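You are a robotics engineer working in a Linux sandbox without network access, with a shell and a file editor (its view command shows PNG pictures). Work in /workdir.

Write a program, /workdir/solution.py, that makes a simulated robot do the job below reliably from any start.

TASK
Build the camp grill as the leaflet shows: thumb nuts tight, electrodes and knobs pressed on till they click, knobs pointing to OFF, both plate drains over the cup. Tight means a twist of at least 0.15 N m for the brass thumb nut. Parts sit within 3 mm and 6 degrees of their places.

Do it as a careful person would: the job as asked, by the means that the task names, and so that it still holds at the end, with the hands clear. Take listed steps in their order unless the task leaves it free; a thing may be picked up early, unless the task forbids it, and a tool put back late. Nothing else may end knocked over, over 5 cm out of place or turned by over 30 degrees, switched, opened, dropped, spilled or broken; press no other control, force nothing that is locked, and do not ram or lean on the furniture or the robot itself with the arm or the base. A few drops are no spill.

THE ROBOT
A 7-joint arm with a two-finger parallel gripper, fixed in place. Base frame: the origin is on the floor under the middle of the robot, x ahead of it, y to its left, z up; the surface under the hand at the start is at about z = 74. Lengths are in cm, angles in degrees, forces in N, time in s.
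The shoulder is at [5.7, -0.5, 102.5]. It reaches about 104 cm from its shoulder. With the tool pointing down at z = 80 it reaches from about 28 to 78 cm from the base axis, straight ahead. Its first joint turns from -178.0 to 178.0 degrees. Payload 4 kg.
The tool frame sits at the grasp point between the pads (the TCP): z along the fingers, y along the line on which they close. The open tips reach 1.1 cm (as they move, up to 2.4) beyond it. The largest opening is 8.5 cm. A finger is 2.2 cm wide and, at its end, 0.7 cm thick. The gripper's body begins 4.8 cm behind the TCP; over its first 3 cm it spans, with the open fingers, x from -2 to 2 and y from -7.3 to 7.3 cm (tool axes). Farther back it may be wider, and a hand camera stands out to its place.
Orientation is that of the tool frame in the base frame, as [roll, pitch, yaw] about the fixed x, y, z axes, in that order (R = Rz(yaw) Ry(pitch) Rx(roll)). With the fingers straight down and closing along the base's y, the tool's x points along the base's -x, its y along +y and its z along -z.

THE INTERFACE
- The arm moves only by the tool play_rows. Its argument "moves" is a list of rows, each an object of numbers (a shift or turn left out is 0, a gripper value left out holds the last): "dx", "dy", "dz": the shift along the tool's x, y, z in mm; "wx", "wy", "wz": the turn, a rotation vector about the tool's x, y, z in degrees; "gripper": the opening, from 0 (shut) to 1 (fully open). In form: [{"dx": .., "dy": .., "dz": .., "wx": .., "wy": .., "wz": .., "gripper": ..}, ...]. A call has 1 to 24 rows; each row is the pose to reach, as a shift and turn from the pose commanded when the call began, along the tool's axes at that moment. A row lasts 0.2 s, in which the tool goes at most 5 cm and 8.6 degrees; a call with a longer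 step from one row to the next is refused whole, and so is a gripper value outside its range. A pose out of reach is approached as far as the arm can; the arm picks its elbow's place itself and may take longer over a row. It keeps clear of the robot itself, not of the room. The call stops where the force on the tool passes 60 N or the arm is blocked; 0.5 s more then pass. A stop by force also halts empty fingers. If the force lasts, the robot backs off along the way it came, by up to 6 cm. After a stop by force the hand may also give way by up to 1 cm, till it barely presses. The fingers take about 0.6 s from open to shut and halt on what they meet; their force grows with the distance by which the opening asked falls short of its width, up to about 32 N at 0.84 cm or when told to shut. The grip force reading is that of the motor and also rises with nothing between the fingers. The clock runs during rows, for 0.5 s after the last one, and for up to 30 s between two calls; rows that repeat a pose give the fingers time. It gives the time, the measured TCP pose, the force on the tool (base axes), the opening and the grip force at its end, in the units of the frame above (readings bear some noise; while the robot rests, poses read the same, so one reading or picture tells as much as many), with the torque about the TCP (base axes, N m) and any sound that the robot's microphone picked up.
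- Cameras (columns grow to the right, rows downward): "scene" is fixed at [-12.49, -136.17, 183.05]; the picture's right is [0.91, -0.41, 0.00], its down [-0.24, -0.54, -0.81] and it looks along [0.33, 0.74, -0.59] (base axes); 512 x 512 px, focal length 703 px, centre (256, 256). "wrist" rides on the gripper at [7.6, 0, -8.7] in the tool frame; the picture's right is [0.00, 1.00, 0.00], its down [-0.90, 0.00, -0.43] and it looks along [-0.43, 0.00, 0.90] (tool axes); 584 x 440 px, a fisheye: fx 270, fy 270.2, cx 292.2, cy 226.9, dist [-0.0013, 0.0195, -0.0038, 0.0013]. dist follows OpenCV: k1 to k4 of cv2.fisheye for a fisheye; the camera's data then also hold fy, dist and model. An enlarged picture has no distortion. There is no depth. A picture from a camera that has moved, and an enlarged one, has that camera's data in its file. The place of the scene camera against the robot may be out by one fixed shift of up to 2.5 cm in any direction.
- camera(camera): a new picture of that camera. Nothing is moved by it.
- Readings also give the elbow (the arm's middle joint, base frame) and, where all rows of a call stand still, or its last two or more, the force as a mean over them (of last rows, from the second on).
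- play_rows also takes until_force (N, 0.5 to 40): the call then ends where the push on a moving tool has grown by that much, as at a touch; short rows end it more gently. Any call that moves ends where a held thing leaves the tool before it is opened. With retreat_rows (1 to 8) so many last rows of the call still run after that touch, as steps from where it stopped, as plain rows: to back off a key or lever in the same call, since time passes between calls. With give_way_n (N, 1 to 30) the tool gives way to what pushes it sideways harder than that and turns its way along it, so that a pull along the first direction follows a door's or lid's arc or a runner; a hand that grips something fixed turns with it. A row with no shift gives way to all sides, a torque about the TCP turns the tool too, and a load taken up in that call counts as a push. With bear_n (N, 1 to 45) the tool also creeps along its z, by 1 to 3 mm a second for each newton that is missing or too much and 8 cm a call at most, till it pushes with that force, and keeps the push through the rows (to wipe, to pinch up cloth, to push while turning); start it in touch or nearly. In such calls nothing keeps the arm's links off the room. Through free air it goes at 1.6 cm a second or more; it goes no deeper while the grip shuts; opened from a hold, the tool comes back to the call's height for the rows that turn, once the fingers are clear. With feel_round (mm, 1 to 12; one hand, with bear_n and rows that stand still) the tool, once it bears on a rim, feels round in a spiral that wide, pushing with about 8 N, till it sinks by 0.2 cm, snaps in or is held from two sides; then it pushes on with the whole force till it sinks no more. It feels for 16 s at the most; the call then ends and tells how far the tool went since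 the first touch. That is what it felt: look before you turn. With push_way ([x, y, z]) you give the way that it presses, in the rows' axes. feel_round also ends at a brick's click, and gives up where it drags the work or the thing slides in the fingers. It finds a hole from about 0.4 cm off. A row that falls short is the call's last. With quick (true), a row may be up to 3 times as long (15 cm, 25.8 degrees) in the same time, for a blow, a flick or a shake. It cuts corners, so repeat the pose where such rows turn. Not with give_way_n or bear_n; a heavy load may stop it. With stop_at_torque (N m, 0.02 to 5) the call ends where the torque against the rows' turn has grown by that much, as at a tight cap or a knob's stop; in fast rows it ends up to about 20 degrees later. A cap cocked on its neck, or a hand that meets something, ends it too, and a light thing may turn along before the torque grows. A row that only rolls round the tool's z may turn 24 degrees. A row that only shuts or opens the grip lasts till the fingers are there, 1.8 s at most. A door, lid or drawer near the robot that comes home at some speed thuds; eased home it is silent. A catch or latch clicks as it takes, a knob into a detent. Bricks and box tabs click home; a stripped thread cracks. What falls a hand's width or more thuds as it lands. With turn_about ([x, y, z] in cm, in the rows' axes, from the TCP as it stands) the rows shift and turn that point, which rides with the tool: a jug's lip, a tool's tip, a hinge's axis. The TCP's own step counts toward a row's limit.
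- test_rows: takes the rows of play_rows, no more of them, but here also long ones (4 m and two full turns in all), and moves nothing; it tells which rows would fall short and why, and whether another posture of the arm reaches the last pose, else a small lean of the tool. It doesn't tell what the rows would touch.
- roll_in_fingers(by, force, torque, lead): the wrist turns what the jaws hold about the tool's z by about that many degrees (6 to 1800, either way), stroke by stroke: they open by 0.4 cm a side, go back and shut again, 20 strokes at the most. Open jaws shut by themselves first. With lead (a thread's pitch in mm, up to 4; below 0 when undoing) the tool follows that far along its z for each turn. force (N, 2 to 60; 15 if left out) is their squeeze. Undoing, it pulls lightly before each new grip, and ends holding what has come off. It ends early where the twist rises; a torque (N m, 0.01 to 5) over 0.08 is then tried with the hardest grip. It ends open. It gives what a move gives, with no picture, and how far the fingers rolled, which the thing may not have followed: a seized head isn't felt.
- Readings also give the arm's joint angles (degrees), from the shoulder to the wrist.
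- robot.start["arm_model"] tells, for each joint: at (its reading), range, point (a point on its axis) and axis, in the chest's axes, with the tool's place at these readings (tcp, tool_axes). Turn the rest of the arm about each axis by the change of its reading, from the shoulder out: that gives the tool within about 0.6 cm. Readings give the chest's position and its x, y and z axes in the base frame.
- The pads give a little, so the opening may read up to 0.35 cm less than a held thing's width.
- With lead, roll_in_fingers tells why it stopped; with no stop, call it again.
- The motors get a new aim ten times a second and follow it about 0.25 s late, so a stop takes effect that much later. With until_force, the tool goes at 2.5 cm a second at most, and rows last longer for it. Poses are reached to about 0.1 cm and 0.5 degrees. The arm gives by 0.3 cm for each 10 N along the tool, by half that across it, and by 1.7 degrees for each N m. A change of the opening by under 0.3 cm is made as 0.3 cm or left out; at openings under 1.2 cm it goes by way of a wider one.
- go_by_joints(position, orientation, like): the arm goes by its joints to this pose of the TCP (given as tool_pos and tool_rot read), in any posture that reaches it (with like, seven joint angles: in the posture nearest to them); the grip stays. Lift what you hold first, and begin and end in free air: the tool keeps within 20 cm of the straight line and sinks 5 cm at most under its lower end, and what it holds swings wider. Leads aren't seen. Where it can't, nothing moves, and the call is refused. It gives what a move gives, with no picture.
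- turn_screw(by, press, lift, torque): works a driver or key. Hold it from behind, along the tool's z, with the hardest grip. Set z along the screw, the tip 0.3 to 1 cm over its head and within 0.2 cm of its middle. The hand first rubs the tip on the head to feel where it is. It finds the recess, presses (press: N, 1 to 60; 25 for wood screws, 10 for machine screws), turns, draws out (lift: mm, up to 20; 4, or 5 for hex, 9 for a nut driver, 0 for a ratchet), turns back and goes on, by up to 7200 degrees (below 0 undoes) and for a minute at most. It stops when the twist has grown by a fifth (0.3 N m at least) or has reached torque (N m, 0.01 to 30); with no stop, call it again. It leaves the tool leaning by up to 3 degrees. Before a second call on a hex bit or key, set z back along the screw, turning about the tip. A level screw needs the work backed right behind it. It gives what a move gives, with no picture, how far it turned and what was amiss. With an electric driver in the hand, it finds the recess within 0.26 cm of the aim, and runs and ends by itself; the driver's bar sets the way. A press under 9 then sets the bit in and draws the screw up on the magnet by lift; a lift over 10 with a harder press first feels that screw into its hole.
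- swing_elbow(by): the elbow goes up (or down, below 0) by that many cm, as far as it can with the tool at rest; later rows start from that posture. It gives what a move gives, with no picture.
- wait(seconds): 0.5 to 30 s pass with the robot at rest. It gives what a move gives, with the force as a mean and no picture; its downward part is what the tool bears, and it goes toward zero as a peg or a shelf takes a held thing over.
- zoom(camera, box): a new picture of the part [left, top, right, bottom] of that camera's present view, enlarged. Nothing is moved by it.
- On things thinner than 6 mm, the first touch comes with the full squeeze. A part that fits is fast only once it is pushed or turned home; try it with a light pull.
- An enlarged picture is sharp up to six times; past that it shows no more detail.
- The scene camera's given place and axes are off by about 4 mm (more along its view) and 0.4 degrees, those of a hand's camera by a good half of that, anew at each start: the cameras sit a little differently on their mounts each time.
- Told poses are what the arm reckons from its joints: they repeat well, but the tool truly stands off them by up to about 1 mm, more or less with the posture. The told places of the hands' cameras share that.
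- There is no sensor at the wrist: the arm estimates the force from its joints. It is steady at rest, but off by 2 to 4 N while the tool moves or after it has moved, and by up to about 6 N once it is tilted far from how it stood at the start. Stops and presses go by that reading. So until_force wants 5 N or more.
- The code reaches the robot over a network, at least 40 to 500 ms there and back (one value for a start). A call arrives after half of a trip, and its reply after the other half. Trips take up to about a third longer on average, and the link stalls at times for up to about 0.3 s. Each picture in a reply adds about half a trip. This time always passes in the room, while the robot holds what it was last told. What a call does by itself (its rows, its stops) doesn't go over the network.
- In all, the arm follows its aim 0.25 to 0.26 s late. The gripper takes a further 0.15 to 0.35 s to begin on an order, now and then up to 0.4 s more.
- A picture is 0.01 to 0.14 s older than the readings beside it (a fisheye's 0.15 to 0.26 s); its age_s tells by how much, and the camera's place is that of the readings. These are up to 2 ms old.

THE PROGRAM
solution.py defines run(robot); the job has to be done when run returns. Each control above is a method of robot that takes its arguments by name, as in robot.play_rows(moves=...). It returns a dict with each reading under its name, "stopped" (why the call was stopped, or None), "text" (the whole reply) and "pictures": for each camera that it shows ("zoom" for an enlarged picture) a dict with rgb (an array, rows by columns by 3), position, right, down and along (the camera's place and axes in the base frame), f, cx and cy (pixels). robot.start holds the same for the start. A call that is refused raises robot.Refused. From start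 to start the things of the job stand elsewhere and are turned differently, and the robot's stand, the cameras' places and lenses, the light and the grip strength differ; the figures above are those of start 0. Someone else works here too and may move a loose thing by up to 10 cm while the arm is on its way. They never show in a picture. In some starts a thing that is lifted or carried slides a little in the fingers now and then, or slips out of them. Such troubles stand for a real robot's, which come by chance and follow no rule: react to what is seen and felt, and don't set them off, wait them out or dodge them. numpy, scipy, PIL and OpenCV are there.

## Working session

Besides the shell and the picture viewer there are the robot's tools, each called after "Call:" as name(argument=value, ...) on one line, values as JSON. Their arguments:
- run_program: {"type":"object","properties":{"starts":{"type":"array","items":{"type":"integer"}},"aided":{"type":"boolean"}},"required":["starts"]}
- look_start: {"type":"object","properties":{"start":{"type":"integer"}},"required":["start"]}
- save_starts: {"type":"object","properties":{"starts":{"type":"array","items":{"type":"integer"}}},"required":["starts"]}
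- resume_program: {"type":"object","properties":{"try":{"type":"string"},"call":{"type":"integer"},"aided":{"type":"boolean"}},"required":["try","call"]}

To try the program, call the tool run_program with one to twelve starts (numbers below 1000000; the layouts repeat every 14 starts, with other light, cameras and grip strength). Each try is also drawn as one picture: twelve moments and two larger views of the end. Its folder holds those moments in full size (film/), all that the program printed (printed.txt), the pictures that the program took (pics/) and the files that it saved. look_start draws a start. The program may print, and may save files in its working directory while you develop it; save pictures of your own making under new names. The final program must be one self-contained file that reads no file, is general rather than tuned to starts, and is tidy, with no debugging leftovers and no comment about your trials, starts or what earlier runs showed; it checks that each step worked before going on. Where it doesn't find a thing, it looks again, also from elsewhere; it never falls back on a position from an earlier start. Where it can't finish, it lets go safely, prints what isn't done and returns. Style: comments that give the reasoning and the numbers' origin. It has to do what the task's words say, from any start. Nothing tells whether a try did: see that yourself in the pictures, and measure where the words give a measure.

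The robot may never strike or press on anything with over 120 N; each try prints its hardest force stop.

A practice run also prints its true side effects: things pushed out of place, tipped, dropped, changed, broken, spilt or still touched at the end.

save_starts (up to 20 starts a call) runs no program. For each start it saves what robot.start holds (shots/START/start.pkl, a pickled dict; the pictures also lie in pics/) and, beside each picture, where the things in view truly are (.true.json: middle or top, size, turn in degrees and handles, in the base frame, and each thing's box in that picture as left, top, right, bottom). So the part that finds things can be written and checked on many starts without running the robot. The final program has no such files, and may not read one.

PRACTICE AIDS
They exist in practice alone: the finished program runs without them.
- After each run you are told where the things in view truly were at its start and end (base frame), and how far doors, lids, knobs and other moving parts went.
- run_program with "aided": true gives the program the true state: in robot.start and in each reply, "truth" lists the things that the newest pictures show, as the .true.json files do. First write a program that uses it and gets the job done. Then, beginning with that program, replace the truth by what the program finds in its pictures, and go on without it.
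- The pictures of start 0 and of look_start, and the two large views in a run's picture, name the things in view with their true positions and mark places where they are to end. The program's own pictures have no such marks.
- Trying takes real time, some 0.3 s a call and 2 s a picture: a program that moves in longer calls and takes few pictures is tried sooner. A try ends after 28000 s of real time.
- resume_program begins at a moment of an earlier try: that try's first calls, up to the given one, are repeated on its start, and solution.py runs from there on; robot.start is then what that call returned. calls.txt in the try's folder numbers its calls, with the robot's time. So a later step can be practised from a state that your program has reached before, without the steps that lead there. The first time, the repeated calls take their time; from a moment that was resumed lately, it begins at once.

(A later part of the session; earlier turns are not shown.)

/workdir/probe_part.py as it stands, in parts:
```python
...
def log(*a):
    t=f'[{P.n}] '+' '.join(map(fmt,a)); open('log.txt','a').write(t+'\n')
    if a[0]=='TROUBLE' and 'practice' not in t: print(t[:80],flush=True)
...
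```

```bash
cd /workdir && cat > lg.sh <<'E'
#!/bin/bash
# compact log: lg.sh run [from] [to]
awk -v a=${2:-0} -v b=${3:-99999} '{n=substr($1,2)+0; if(n<a||n>b) next; if($2=="wide"){ if(n==last) next; last=n}; print}' runs/$1/log.txt | grep -v -E "\] (found|stroke|probe|fits|cradle|aim|mount)" | sed -E 's/ t [0-9.]+ z / z /; s/ Tz [-0-9.]+//; s/cpu.*//; s/([0-9]\.[0-9])0([ )])/\1\2/g' | cut -c1-${W:-150}
E
chmod +x lg.sh; ./lg.sh 029_start14 530 | grep -v -E "truth|down" | head -70; ./lg.sh 029_start16 0 290 | grep -v "shoved"| head -90
```

```text
[532] width 1.27 22.90
[537] DROP 9 16 (61.67 -5.98 80.33)
[537] TROUBLE practice drop z 80.51 F (1.2 0.9 0.0) w 0.0  
[545] wide electrode (61.68 -6.09) 0.55 (72.96 -1.46 83.04)
[551] examine electrode 0.23 (73.77 -1.43 80.75) (0.81 0.02 -2.3) tilt 87.05
[557] examine electrode 0.47 (73.38 -0.47 82.91) (-0.39 0.96 2.17) tilt 77.13
[557] take fallen electrode Grasp 1.3 (-0.95 65.78 84.62 25.81 -40.27 -78.91) -> (0.83 38.43 79.46 35.82 34.88 134.24) tilt 0.00
[562] width 0.0 17.90
[562] TROUBLE the fingers missed the electrode z 84.82 F (1.8 1.2 0.4) w 0.0  
[570] examine electrode 0.58 (73.37 -0.43 82.99) (-0.02 0.05 0.07) tilt 74.35
[570] take fallen electrode Grasp 1.3 (-0.8 65.77 84.74 22.28 -40.21 -79.75) -> (14.46 39.24 79.46 -35.73 34.98 -134.39) tilt 0.00
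[574] width 0.0 18.50
[574] TROUBLE the fingers missed the electrode z 84.89 F (2.9 0.2 1.1) w 0.0  
[582] examine electrode 0.58 (73.35 -0.42 82.97) (-0.01 0.0 -0.02) tilt 73.62
[582] take fallen electrode Grasp 1.3 (-0.78 65.76 84.73 21.75 -39.96 -79.41) -> (14.46 39.24 79.46 -35.73 34.98 -134.39) tilt 0.00
[586] width 0.0 17.40
[586] TROUBLE the fingers missed the electrode z 84.94 F (2.3 0.8 -0.6) w 0.0  
[594] examine electrode 0.57 (73.33 -0.43 82.97) (-0.02 -0.0 -0.0) tilt 70.90
[594] take fallen electrode Grasp 1.3 (-0.61 66.18 85.1 12.73 -28.16 -88.77) -> (13.88 39.62 79.39 -28.47 47.06 -148.82) tilt 0.00
[598] width 0.0 17.00
[598] TROUBLE the fingers missed the electrode z 85.33 F (2.3 0.4 -1.3) w 0.0  
[606] examine electrode 0.56 (73.49 -0.48 83.04) (0.15 -0.05 0.08) tilt 69.86
[606] take fallen electrode Grasp 1.3 (-0.72 65.91 84.86 18.23 -39.08 -78.78) -> (14.46 39.24 79.46 -35.73 34.98 -134.39) tilt 0.00
[610] width 0.0 18.80
[610] TROUBLE the fingers missed the electrode z 85.04 F (0.9 1.0 -0.3) w 0.0  
[610] GAVE UP electrodes clicked in the fingers missed the electrode
[612] == heat tents on their saddles 2
[612] take tent (0) (-51.36 59.33 76.09 0.0 0.0 -48.37) -> (18.98 39.08 80.49 0.0 0.0 -18.91)
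[615] inspect tent (-0.05 0.05 0.0) (0.0 0.0 -0.22) 0.74
[618] width 4.84 22.80
[623] DROP 4 43 (45.3 -42.76 80.08)
[623] TROUBLE practice drop z 80.26 F (0.8 0.7 -1.6) w 0.0  
[631] wide tent (45.3 -42.83) 0.56 (42.94 -45.47 74.9)
[637] examine tent 0.65 (42.96 -45.47 74.94) (0.02 0.0 0.04) tilt 0.27
[643] examine tent 0.65 (42.96 -45.47 74.92) (-0.0 -0.0 -0.01) tilt 0.30
[643] take fallen tent Grasp 4.82 (-50.89 58.59 76.15 -0.22 0.2 -48.91) -> (18.98 39.08 80.49 0.0 0.0 -18.91) tilt 0.00
[647] width 4.84 22.90
[653] in hand (0.08 0.01 0.0) (0.32 -0.24 -0.01) 0.54 0.00
[653] sight (0.05 -0.03 0.03) 0.02 0.48
[656] landed 0.08 (-0.07 0.0) z 80.78 F (1.4 0.0 0.6) w 4.84  S
[660] sight (0.03 -0.02 0.01) 0.02 0.50
[660] check tent (-0.01 -0.05 0.11) (0.2 -0.15 0.09) 0.52
[660] == heat tents on their saddles 1
[660] take tent (16) (-33.92 30.87 76.09 0.0 0.0 -133.93) -> (-3.99 38.67 80.49 0.0 0.0 4.05)
[664] inspect tent (-0.39 -0.07 0.0) (0.0 0.0 -0.63) 0.72
[668] width 4.84 22.80
[674] DROP 21 31 (42.34 -6.62 85.2)
[674] TROUBLE practice drop z 85.38 F (0.0 1.4 0.3) w 0.0  
[682] wide tent (41.05 -5.71) 0.65 (43.56 -4.8 76.83)
[688] examine tent 0.96 (43.57 -4.76 76.88) (0.01 0.04 0.06) tilt 156.94
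[694] examine tent 0.97 (43.58 -4.75 76.88) (0.01 0.01 0.0) tilt 156.96
[694] take fallen tent Pinch 0.2 (-6.05 36.68 80.25 -40.69 14.22 105.67) -> (-57.1 57.94 79.55 -52.43 2.66 -92.9) tilt 90.16
[698] width 0.29 17.90
[707] in hand (-0.24 -0.12 -0.08) (-0.02 0.45 -0.27) 0.69 0.00
[719] examine tent 0.37 (34.05 -48.03 78.7) (0.05 -0.03 0.06) tilt 90.00
[719] take fallen tent Grasp 4.82 (-61.16 55.62 80.68 77.98 1.65 91.22) -> (-3.95 39.05 80.67 -0.84 11.97 4.01) tilt 0.00
[724] width 4.84 23.30
[730] in hand (0.23 -0.03 0.01) (-0.05 -0.21 0.18) 0.68 0.00
[730] sight (0.03 -0.0 0.06) -0.05 0.54
[733] landed 0.07 (0.02 -0.04) z 81.03 F (0.4 0.8 -0.1) w 4.84  S
[737] sight (0.04 -0.04 0.02) -0.05 0.52
[737] check tent (0.05 0.03 0.07) (0.14 0.1 0.17) 0.60
[28] == knobs clicked on at OFF 2
[28] take knob (0) (-35.31 61.78 77.96 0.0 0.0 -7.59) -> (-0.96 32.8 83.81 0.0 0.0 4.58)
[30] inspect knob (-0.07 0.02 0.0) (0.0 0.0 1.83) 0.63
[32] down -0.02 (0.05 -0.0 -0.02)
[33] width 1.28 41.10
[38] DROP 21 27 (40.27 -1.58 87.15)
[38] TROUBLE practice drop z 87.36 F (-0.5 -1.8 -0.5) w 0.0  
[46]   truth (((44.1 -3.8 77.9) 90)) 
[46] wide knob (40.34 -1.58) 0.22 (44.12 -3.66 77.72)
[52]   truth (((44.1 -3.8 77.9) 90)) 
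[52] examine knob 0.42 (44.07 -3.63 77.72) (-0.06 0.03 0.0) tilt 90.13
[58]   truth (((44.1 -3.8 77.9) 90)) 
[58] examine knob 0.43 (44.03 -3.63 77.7) (-0.03 0.0 -0.01) tilt 90.03
[58] shove (-5.34 39.14 81.94 0.0 0.0 -0.13) (2.5 0.0 0.0)
[69]   truth (((44.1 -3.8 77.9) 90)) 
[69] examine knob 0.39 (44.09 -3.66 77.71) (-2.44 -0.02 0.0) tilt 89.53
[69] shove (-5.37 39.2 81.92 0.0 0.0 -0.13) (2.5 0.0 0.0)
[80]   truth (((44.1 -3.8 77.9) 90)) 
[80] examine knob 0.19 (44.06 -3.64 77.69) (-2.63 0.02 -0.02) tilt 89.63
[80] TROUBLE the knob is not where it was z 86.35 F (-0.1 0.1 -0.8) w 8.48  
[88]   truth (((44.1 -3.8 77.9) 90)) 
[88] wide knob (46.69 -3.66) 0.16 (44.05 -3.66 77.8)
[94]   truth (((44.1 -3.8 77.9) 90)) 
[94] examine knob 0.4 (44.06 -3.64 77.75) (0.02 0.02 -0.05) tilt 90.31
[100]   truth (((44.1 -3.8 77.9) 90)) 
[100] examine knob 0.36 (44.06 -3.65 77.67) (-0.0 -0.02 -0.08) tilt 90.33
[100] shove (-5.37 39.17 81.87 0.0 0.0 -0.13) (2.5 0.0 0.0)
[111]   truth (((44.1 -3.8 77.9) 90)) 
[111] examine knob 0.34 (44.08 -3.65 77.69) (-2.52 0.01 0.02) tilt 89.60
[111] shove (-5.35 39.19 81.89 0.0 0.0 -0.13) (2.5 0.0 0.0)
[122]   truth (((44.1 -3.8 77.9) 90)) 
[122] examine knob 0.34 (44.07 -3.65 77.7) (-2.53 -0.01 0.01) tilt 89.58
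[122] shove (-5.36 39.18 81.89 0.0 0.0 -0.13) (2.5 0.0 0.0)
[133]   truth (((44.1 -3.8 77.9) 90)) 
[133] examine knob 0.31 (44.08 -3.66 77.7) (-2.48 -0.0 0.01) tilt 89.67
[133] shove (-5.37 39.19 81.9 0.0 0.0 -0.13) (2.5 0.0 0.0)
[138] TROUBLE the hand cannot get at the knob z 86.03 F (0.8 -0.7 -2.3) w 0.0  
[146]   truth (((44.1 -3.8 77.9) 90)) 
[146] examine knob 0.29 (44.07 -3.66 77.7) (-2.54 -0.01 -0.0) tilt 89.63
[146] shove (-5.38 39.19 81.89 0.0 0.0 -0.13) (2.5 0.0 0.0)
[157]   truth (((44.1 -3.8 77.9) 90)) 
[157] examine knob 0.2 (44.09 -3.66 77.7) (-2.51 0.0 -0.0) tilt 89.22
[157] take fallen knob Pinch 1.14 (-3.41 40.98 79.03 -37.88 37.17 170.76) -> (64.77 58.23 78.39 -44.84 3.75 85.23) tilt 7.50
[163] down 1.07 (0.66 0.48 0.71)
[163] TROUBLE the fingers met something on their way to the knob z 79.76 F (3.6 -2.4 -1.6) w 2.05  S
[174]   truth (((44.1 -3.8 77.9) 90)) 
[174] examine knob 0.37 (44.06 -3.67 77.71) (-0.02 -0.01 0.01) tilt 90.07
[174] shove (-5.39 39.18 81.9 0.0 0.0 -0.13) (2.5 0.0 0.0)
[186]   truth (((44.1 -3.8 77.9) 90)) 
[186] examine knob 0.35 (44.08 -3.66 77.73) (-2.51 0.0 0.02) tilt 89.56
[186] shove (-5.38 39.2 81.94 0.0 0.0 -0.13) (2.5 0.0 0.0)
[197]   truth (((44.1 -3.8 77.9) 90)) 
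[197] examine knob 0.27 (44.1 -3.68 77.75) (-2.46 -0.01 0.02) tilt 89.70
[197] shove (-5.4 39.21 81.96 0.0 0.0 -0.13) (2.5 0.0 0.0)
[208]   truth (((44.1 -3.8 77.9) 90)) 
[208] examine knob 0.35 (44.07 -3.66 77.67) (-2.53 0.02 -0.08) tilt 89.31
[208] shove (-5.37 39.18 81.86 0.0 0.0 -0.13) (2.5 0.0 0.0)
[213] TROUBLE the hand cannot get at the knob z 86.07 F (0.5 0.3 -1.4) w 0.0  
[221]   truth (((44.1 -3.8 77.9) 90)) 
[221] examine knob 0.41 (44.07 -3.66 77.77) (-2.51 -0.0 0.1) tilt 89.81
[221] shove (-5.37 39.19 81.97 0.0 0.0 -0.13) (2.5 0.0 0.0)
[232]   truth (((44.1 -3.8 77.9) 90)) 
[232] examine knob 0.29 (44.07 -3.67 77.67) (-2.54 -0.01 -0.1) tilt 89.42
[232] shove (-5.39 39.19 81.86 0.0 0.0 -0.13) (2.5 0.0 0.0)
[243]   truth (((44.1 -3.8 77.9) 90)) 
[243] examine knob 0.28 (44.1 -3.66 77.7) (-2.52 0.01 0.03) tilt 89.39
[243] shove (-5.37 39.21 81.91 0.0 0.0 -0.13) (2.5 0.0 0.0)
[254]   truth (((44.1 -3.8 77.9) 90)) 
[254] examine knob 0.29 (44.1 -3.64 77.71) (-2.51 0.02 0.01) tilt 89.82
[254] shove (-5.34 39.21 81.91 0.0 0.0 -0.13) (2.5 0.0 0.0)
[259] TROUBLE the hand cannot get at the knob z 85.9 F (1.2 -0.1 -1.2) w 0.0  
[259] GAVE UP knobs clicked on at OFF the hand cannot get at the knob
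[261] == drip cup in its recess 1
[261] take cup (0) (65.74 67.9 78.03 0.0 0.0 -46.18) -> (14.71 34.2 81.43 0.0 0.0 -11.09)
[264] inspect cup (0.04 0.3 0.0) (0.0 0.0 -4.58) 0.56
[266] down -0.06 (-0.07 -0.02 -0.06)
[267] width 5.6 40.60
[272] DROP 15 35 (44.8 35.3 84.99)
[272] TROUBLE practice drop z 85.2 F (0.1 0.1 -1.1) w 0.0  
[280]   truth (((42.8 38.7 75.8) 0)) 
[280] wide cup (44.85 35.32) 0.62 (42.72 38.73 75.58)
[286]   truth (((42.8 38.7 75.8) 0)) 
[286] examine cup 0.85 (42.71 38.79 75.63) (-0.01 0.05 0.05) tilt 0.28
```

```bash
cd /workdir && ./lg.sh 029_start16 290 560 | grep -v -E "truth|shoved"| head -100; cd runs; python3 - <<'E'
import cv2,numpy as np
fs=['029_start14/s0058_close.jpg','029_start14/s0083_close.jpg','029_start14/s0545_wide.jpg','029_start16/s0058_close.jpg']
ims=[cv2.imread(f) for f in fs]; w=max(i.shape[1] for i in ims)
W=np.concatenate([np.pad(i,((0,0),(0,w-i.shape[1]),(0,0))) for i in ims]); cv2.imwrite('../pics/m.jpg',cv2.resize(W,None,fx=.85,fy=.85))
E
```

```text
[292] examine cup 0.87 (42.69 38.78 75.61) (-0.02 -0.01 -0.03) tilt 0.17
[292] take fallen cup Grasp 5.6 (46.58 53.38 78.11 0.0 0.0 -46.7) -> (14.71 34.2 81.43 0.0 0.0 -11.09) tilt 0.00
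[295] down 0.03 (0.05 -0.01 0.03)
[296] width 5.6 40.10
[301] in hand (0.1 0.03 0.02) (-0.2 -0.76 -0.27) 0.57 0.00
[301] sight (-0.0 0.11 0.04) -0.06 0.56
[304] landed 0.04 (0.04 -0.03) z 81.77 F (-1.4 0.8 1.3) w 5.6  S
[308] sight (0.01 0.11 0.04) -0.02 0.70
[308] check cup (0.05 -0.02 0.01) (-0.21 -0.32 0.15) 0.71
[308] == plates draining over the cup 2
[308] take flat plate (0) (42.35 65.43 77.27 0.0 0.0 -44.92) -> (29.35 49.93 83.97 0.0 0.0 -25.74)
[310] inspect flat plate (0.28 0.08 0.0) (0.0 0.0 0.1) 0.69
[313] down 0.08 (-0.04 0.05 0.08)
[314] width 0.38 37.70
[317] in hand (0.01 -0.0 -0.0) (0.74 -0.19 -0.19) 0.75 0.00
[321] DROP 1 19 (54.65 44.23 83.57)
[321] TROUBLE practice drop z 83.78 F (0.5 -1.8 -1.4) w 0.0  
[329] wide flat plate (53.81 36.89) 1.21 (54.05 37.15 75.06)
[335] examine flat plate 1.36 (54.04 37.17 75.09) (-0.01 0.02 0.03) tilt 0.26
[341] examine flat plate 1.54 (54.03 37.17 75.05) (-0.01 0.0 -0.04) tilt 0.07
[341] take fallen flat plate Grasp 0.35 (42.22 66.24 77.24 -0.06 -0.04 -45.68) -> (29.35 49.93 83.97 0.0 0.0 -25.74) tilt 0.00
[345] down 0.09 (-0.01 0.04 0.09)
[346] width 0.38 37.30
[349] in hand (0.12 -0.0 -0.0) (0.6 -0.16 -0.25) 0.69 0.00
[353] in hand (0.01 -0.02 -0.0) (0.05 -0.01 0.17) 0.59 0.00
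[353] sight (0.06 0.05 0.11) 0.05 0.65
[356] landed -0.02 (0.04 0.06) z 84.36 F (-0.3 0.5 -3.5) w 0.38  S
[360] sight (0.05 0.04 0.11) 0.02 0.63
[360] check flat plate (-0.03 0.04 -0.03) (-0.23 -0.67 -0.13) 0.57
[360] == plates draining over the cup 1
[360] take ribbed plate (0) (-30.43 54.14 77.27 0.0 0.0 26.57) -> (-7.11 45.78 83.97 0.0 0.0 10.73)
[362] inspect ribbed plate (-0.02 0.04 0.0) (0.0 0.0 0.11) 0.56
[365] down 0.06 (0.04 -0.02 0.06)
[366] width 0.38 37.70
[369] in hand (0.0 0.04 -0.01) (-1.33 -0.18 -0.23) 0.55 0.00
[373] DROP 12 20 (52.7 -10.62 86.72)
[373] TROUBLE practice drop z 86.93 F (0.3 -0.7 -2.8) w 0.0  
[381] wide ribbed plate (51.83 -3.26) 1.19 (52.21 -10.1 79.13)
[387] examine ribbed plate 1.67 (52.21 -10.09 79.08) (-0.0 0.01 -0.05) tilt 36.11
[394] examine ribbed plate 1.71 (52.22 -10.11 79.08) (0.01 -0.02 -0.0) tilt 36.30
[394] take fallen ribbed plate Grasp 0.35 (-20.15 50.33 76.47 33.25 14.57 23.68) -> (-7.11 45.78 83.97 0.0 0.0 10.73) tilt 0.00
[398] down 0.15 (-0.04 -0.12 0.11)
[399] width 0.38 38.10
[402] in hand (0.0 0.16 -0.04) (-1.53 -0.29 -0.09) 0.59 0.00
[406] in hand (0.02 -0.06 -0.05) (-0.37 -0.14 -0.26) 0.54 0.00
[406] sight (-0.03 0.05 -0.0) -0.02 0.67
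[409] landed 0.22 (-0.04 -0.04) z 84.46 F (-0.4 0.2 -4.2) w 0.38  S
[413] sight (-0.06 0.09 0.03) -0.03 0.72
[413] check ribbed plate (0.08 -0.02 0.19) (-0.03 -0.79 0.21) 0.59
[413] == wind guards in their clips 3
[413] take back guard (0) (49.1 67.89 82.77 0.0 0.0 -23.42) -> (10.5 54.95 86.17 0.0 0.0 83.12)
[417] inspect back guard (0.09 -0.1 0.01) (-3.03 -1.45 -0.02) 0.72
[419] down 0.0 (0.05 0.04 0.0)
[420] width 0.29 36.20
[425] DROP 2 28 (50.61 51.23 86.22)
[425] TROUBLE practice drop z 86.43 F (1.0 -0.2 -0.7) w 0.0  
[433] wide back guard (50.55 51.2) 0.61 (50.53 51.32 78.35)
[439] examine back guard 0.82 (50.5 51.32 78.43) (-0.03 0.0 0.08) tilt 1.31
[445] examine back guard 0.81 (50.51 51.31 78.38) (0.01 -0.01 -0.05) tilt 1.27
[445] take fallen back guard Grasp 0.3 (48.98 67.89 82.83 0.0 0.0 -23.62) -> (10.5 54.95 86.17 0.0 0.0 83.12) tilt 0.00
[448] down 0.02 (-0.04 0.04 0.02)
[449] width 0.29 36.20
[455] in hand (0.19 0.09 -0.0) (0.14 0.03 -0.22) 0.76 0.00
[455] sight (-1.16 0.14 0.0) 0.25 0.59
[459] landed 2.06 (0.51 0.0) z 88.42 F (0.9 -0.7 0.3) w 0.29  S
[462] in hand (-0.0 -0.02 -0.01) (-0.03 -0.0 -0.03) 0.8 0.00
[462] sight (0.58 -0.15 -0.01) -0.41 0.64
[465] landed 2.03 (0.1 0.01) z 88.42 F (1.7 1.3 -0.7) w 0.29  S
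[468] in hand (-0.0 0.03 -0.01) (0.06 0.03 -0.04) 0.79 0.00
[468] sight (-0.27 -0.02 0.0) 0.04 0.72
[471] landed 2.06 (0.36 0.06) z 88.42 F (0.9 0.8 0.0) w 0.29  S
[474] in hand (-0.02 -0.03 -0.01) (-0.09 0.05 0.02) 0.8 0.00
[474] sight (-0.24 -0.01 0.0) 0.05 0.76
[477] landed 2.06 (0.17 0.03) z 88.43 F (3.8 0.6 -0.9) w 0.29  S
[480] in hand (-0.02 0.03 -0.0) (0.05 -0.04 -0.04) 0.81 0.00
[480] sight (-0.21 -0.08 0.0) 0.06 0.75
[483] landed 2.06 (0.21 0.05) z 88.43 F (5.5 0.9 -1.2) w 0.29  S
[486] in hand (0.04 0.01 -0.01) (-0.01 0.04 0.0) 0.81 0.00
[486] sight (-0.12 -0.02 0.0) 0.06 0.72
[489] landed 2.06 (0.18 0.04) z 88.42 F (0.8 -0.2 -0.3) w 0.29  S
[492] in hand (-0.03 -0.01 -0.0) (-0.01 -0.04 0.07) 0.8 0.00
[492] sight (-0.21 -0.05 0.0) 0.04 0.74
[496] landed 2.07 (0.36 0.03) z 88.42 F (2.4 -0.4 -0.5) w 0.29  S
[499] in hand (0.02 0.02 -0.0) (0.02 0.02 -0.09) 0.81 0.00
[499] sight (-0.21 -0.06 0.0) 0.02 0.75
[502] landed 2.12 (0.45 0.04) z 88.45 F (1.6 0.0 0.2) w 0.29  S
[505] in hand (-0.01 -0.02 -0.0) (-0.07 -0.01 0.03) 0.82 0.00
[505] sight (-0.18 -0.07 0.0) 0.04 0.70
[508] landed 2.09 (0.34 0.05) z 88.43 F (2.8 1.2 0.6) w 0.29  S
[511] in hand (-0.01 -0.01 -0.0) (-0.03 -0.02 0.05) 0.78 0.00
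[511] sight (-0.25 -0.05 0.0) 0.05 0.74
[514] landed 2.11 (0.26 -0.02) z 88.45 F (4.7 0.6 -1.1) w 0.29  S
[517] in hand (-0.01 0.04 -0.01) (0.05 0.02 -0.02) 0.82 0.00
[517] sight (-0.17 -0.04 0.0) 0.05 0.72
[520] landed 2.12 (0.17 0.04) z 88.46 F (1.4 1.1 0.8) w 0.29  S
[523] in hand (0.03 -0.03 -0.0) (-0.06 -0.08 0.02) 0.81 0.00
[523] sight (-0.24 -0.05 0.0) 0.05 0.74
[526] landed 2.1 (0.12 0.02) z 88.44 F (2.8 -0.1 -0.8) w 0.29  S
[529] in hand (0.01 0.01 -0.0) (0.0 -0.04 0.01) 0.79 0.00
[529] sight (-0.22 -0.06 0.0) 0.05 0.74
```

View /workdir/pics/m.jpg

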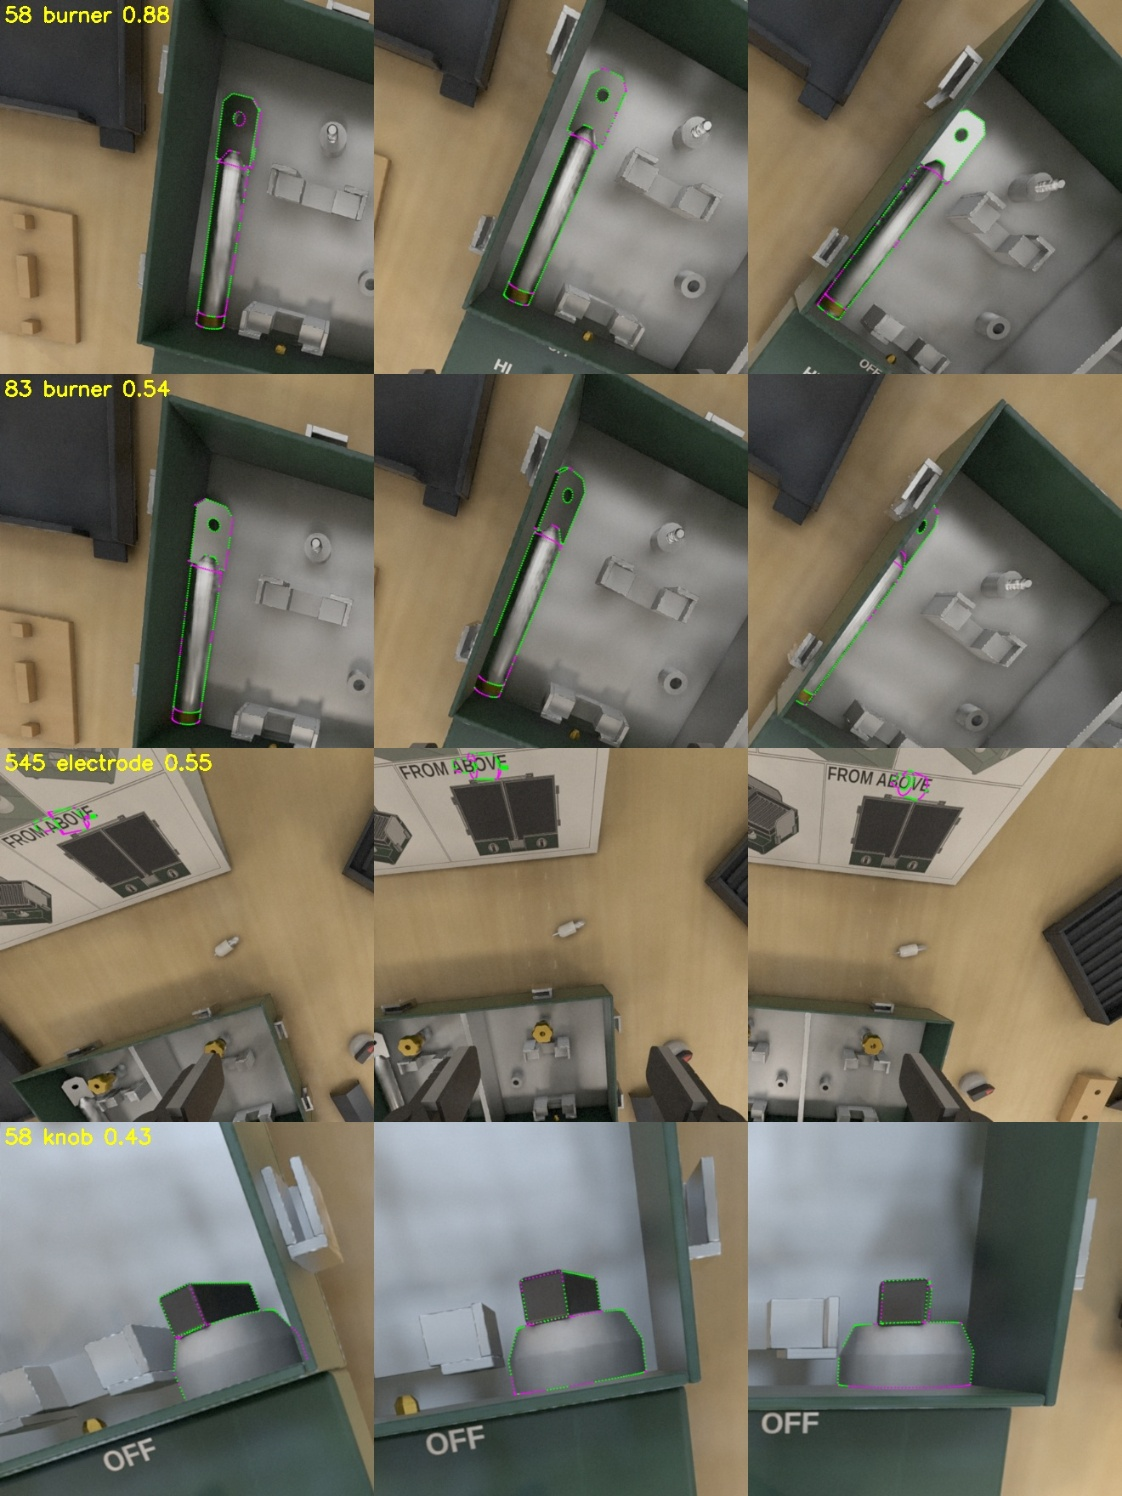

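```bash
cd /workdir && wc -l src/*.py && ls
```

```text
   406 src/a_geometry.py
   158 src/b_shapes.py
   170 src/c_arm.py
   307 src/d_finder.py
   169 src/e_world.py
   179 src/f_plans.py
   182 src/g_search.py
   163 src/h_fallen.py
   637 src/i_job.py
    17 src/z_run.py
  2388 total
W0.pkl
W1.pkl
W10.pkl
W11.pkl
W12.pkl
W13.pkl
W2.pkl
W3.pkl
W4.pkl
W5.pkl
W6.pkl
W7.pkl
W8.pkl
W9.pkl
__pycache__
base.py
box_fit.pkl
build.py
cal14.pkl
dev.py
drops.py
e1.py
e2.py
e3.py
e4.py
edit.py
fixed.pkl
harness.py
lg.sh
mbox.py
mont.py
mparts.py
o1.txt
o2.txt
old_kin.py
pics
probe1.py
probe2.py
probe3.py
probe4.py
probe5.py
probe6.py
probe_drop.py
probe_part.py
runs
shots
solution.py
src
src_v1
src_v2
start0
t.py
t2.py
tfake.py
tfind.py
tmap.py
tplan.py
tri.py
tright.py
tsearch.py
view.py
world0.pkl
world1.pkl
world10.pkl
world11.pkl
world12.pkl
world13.pkl
world2.pkl
world3.pkl
world4.pkl
world5.pkl
world6.pkl
world7.pkl
world8.pkl
world9.pkl
```

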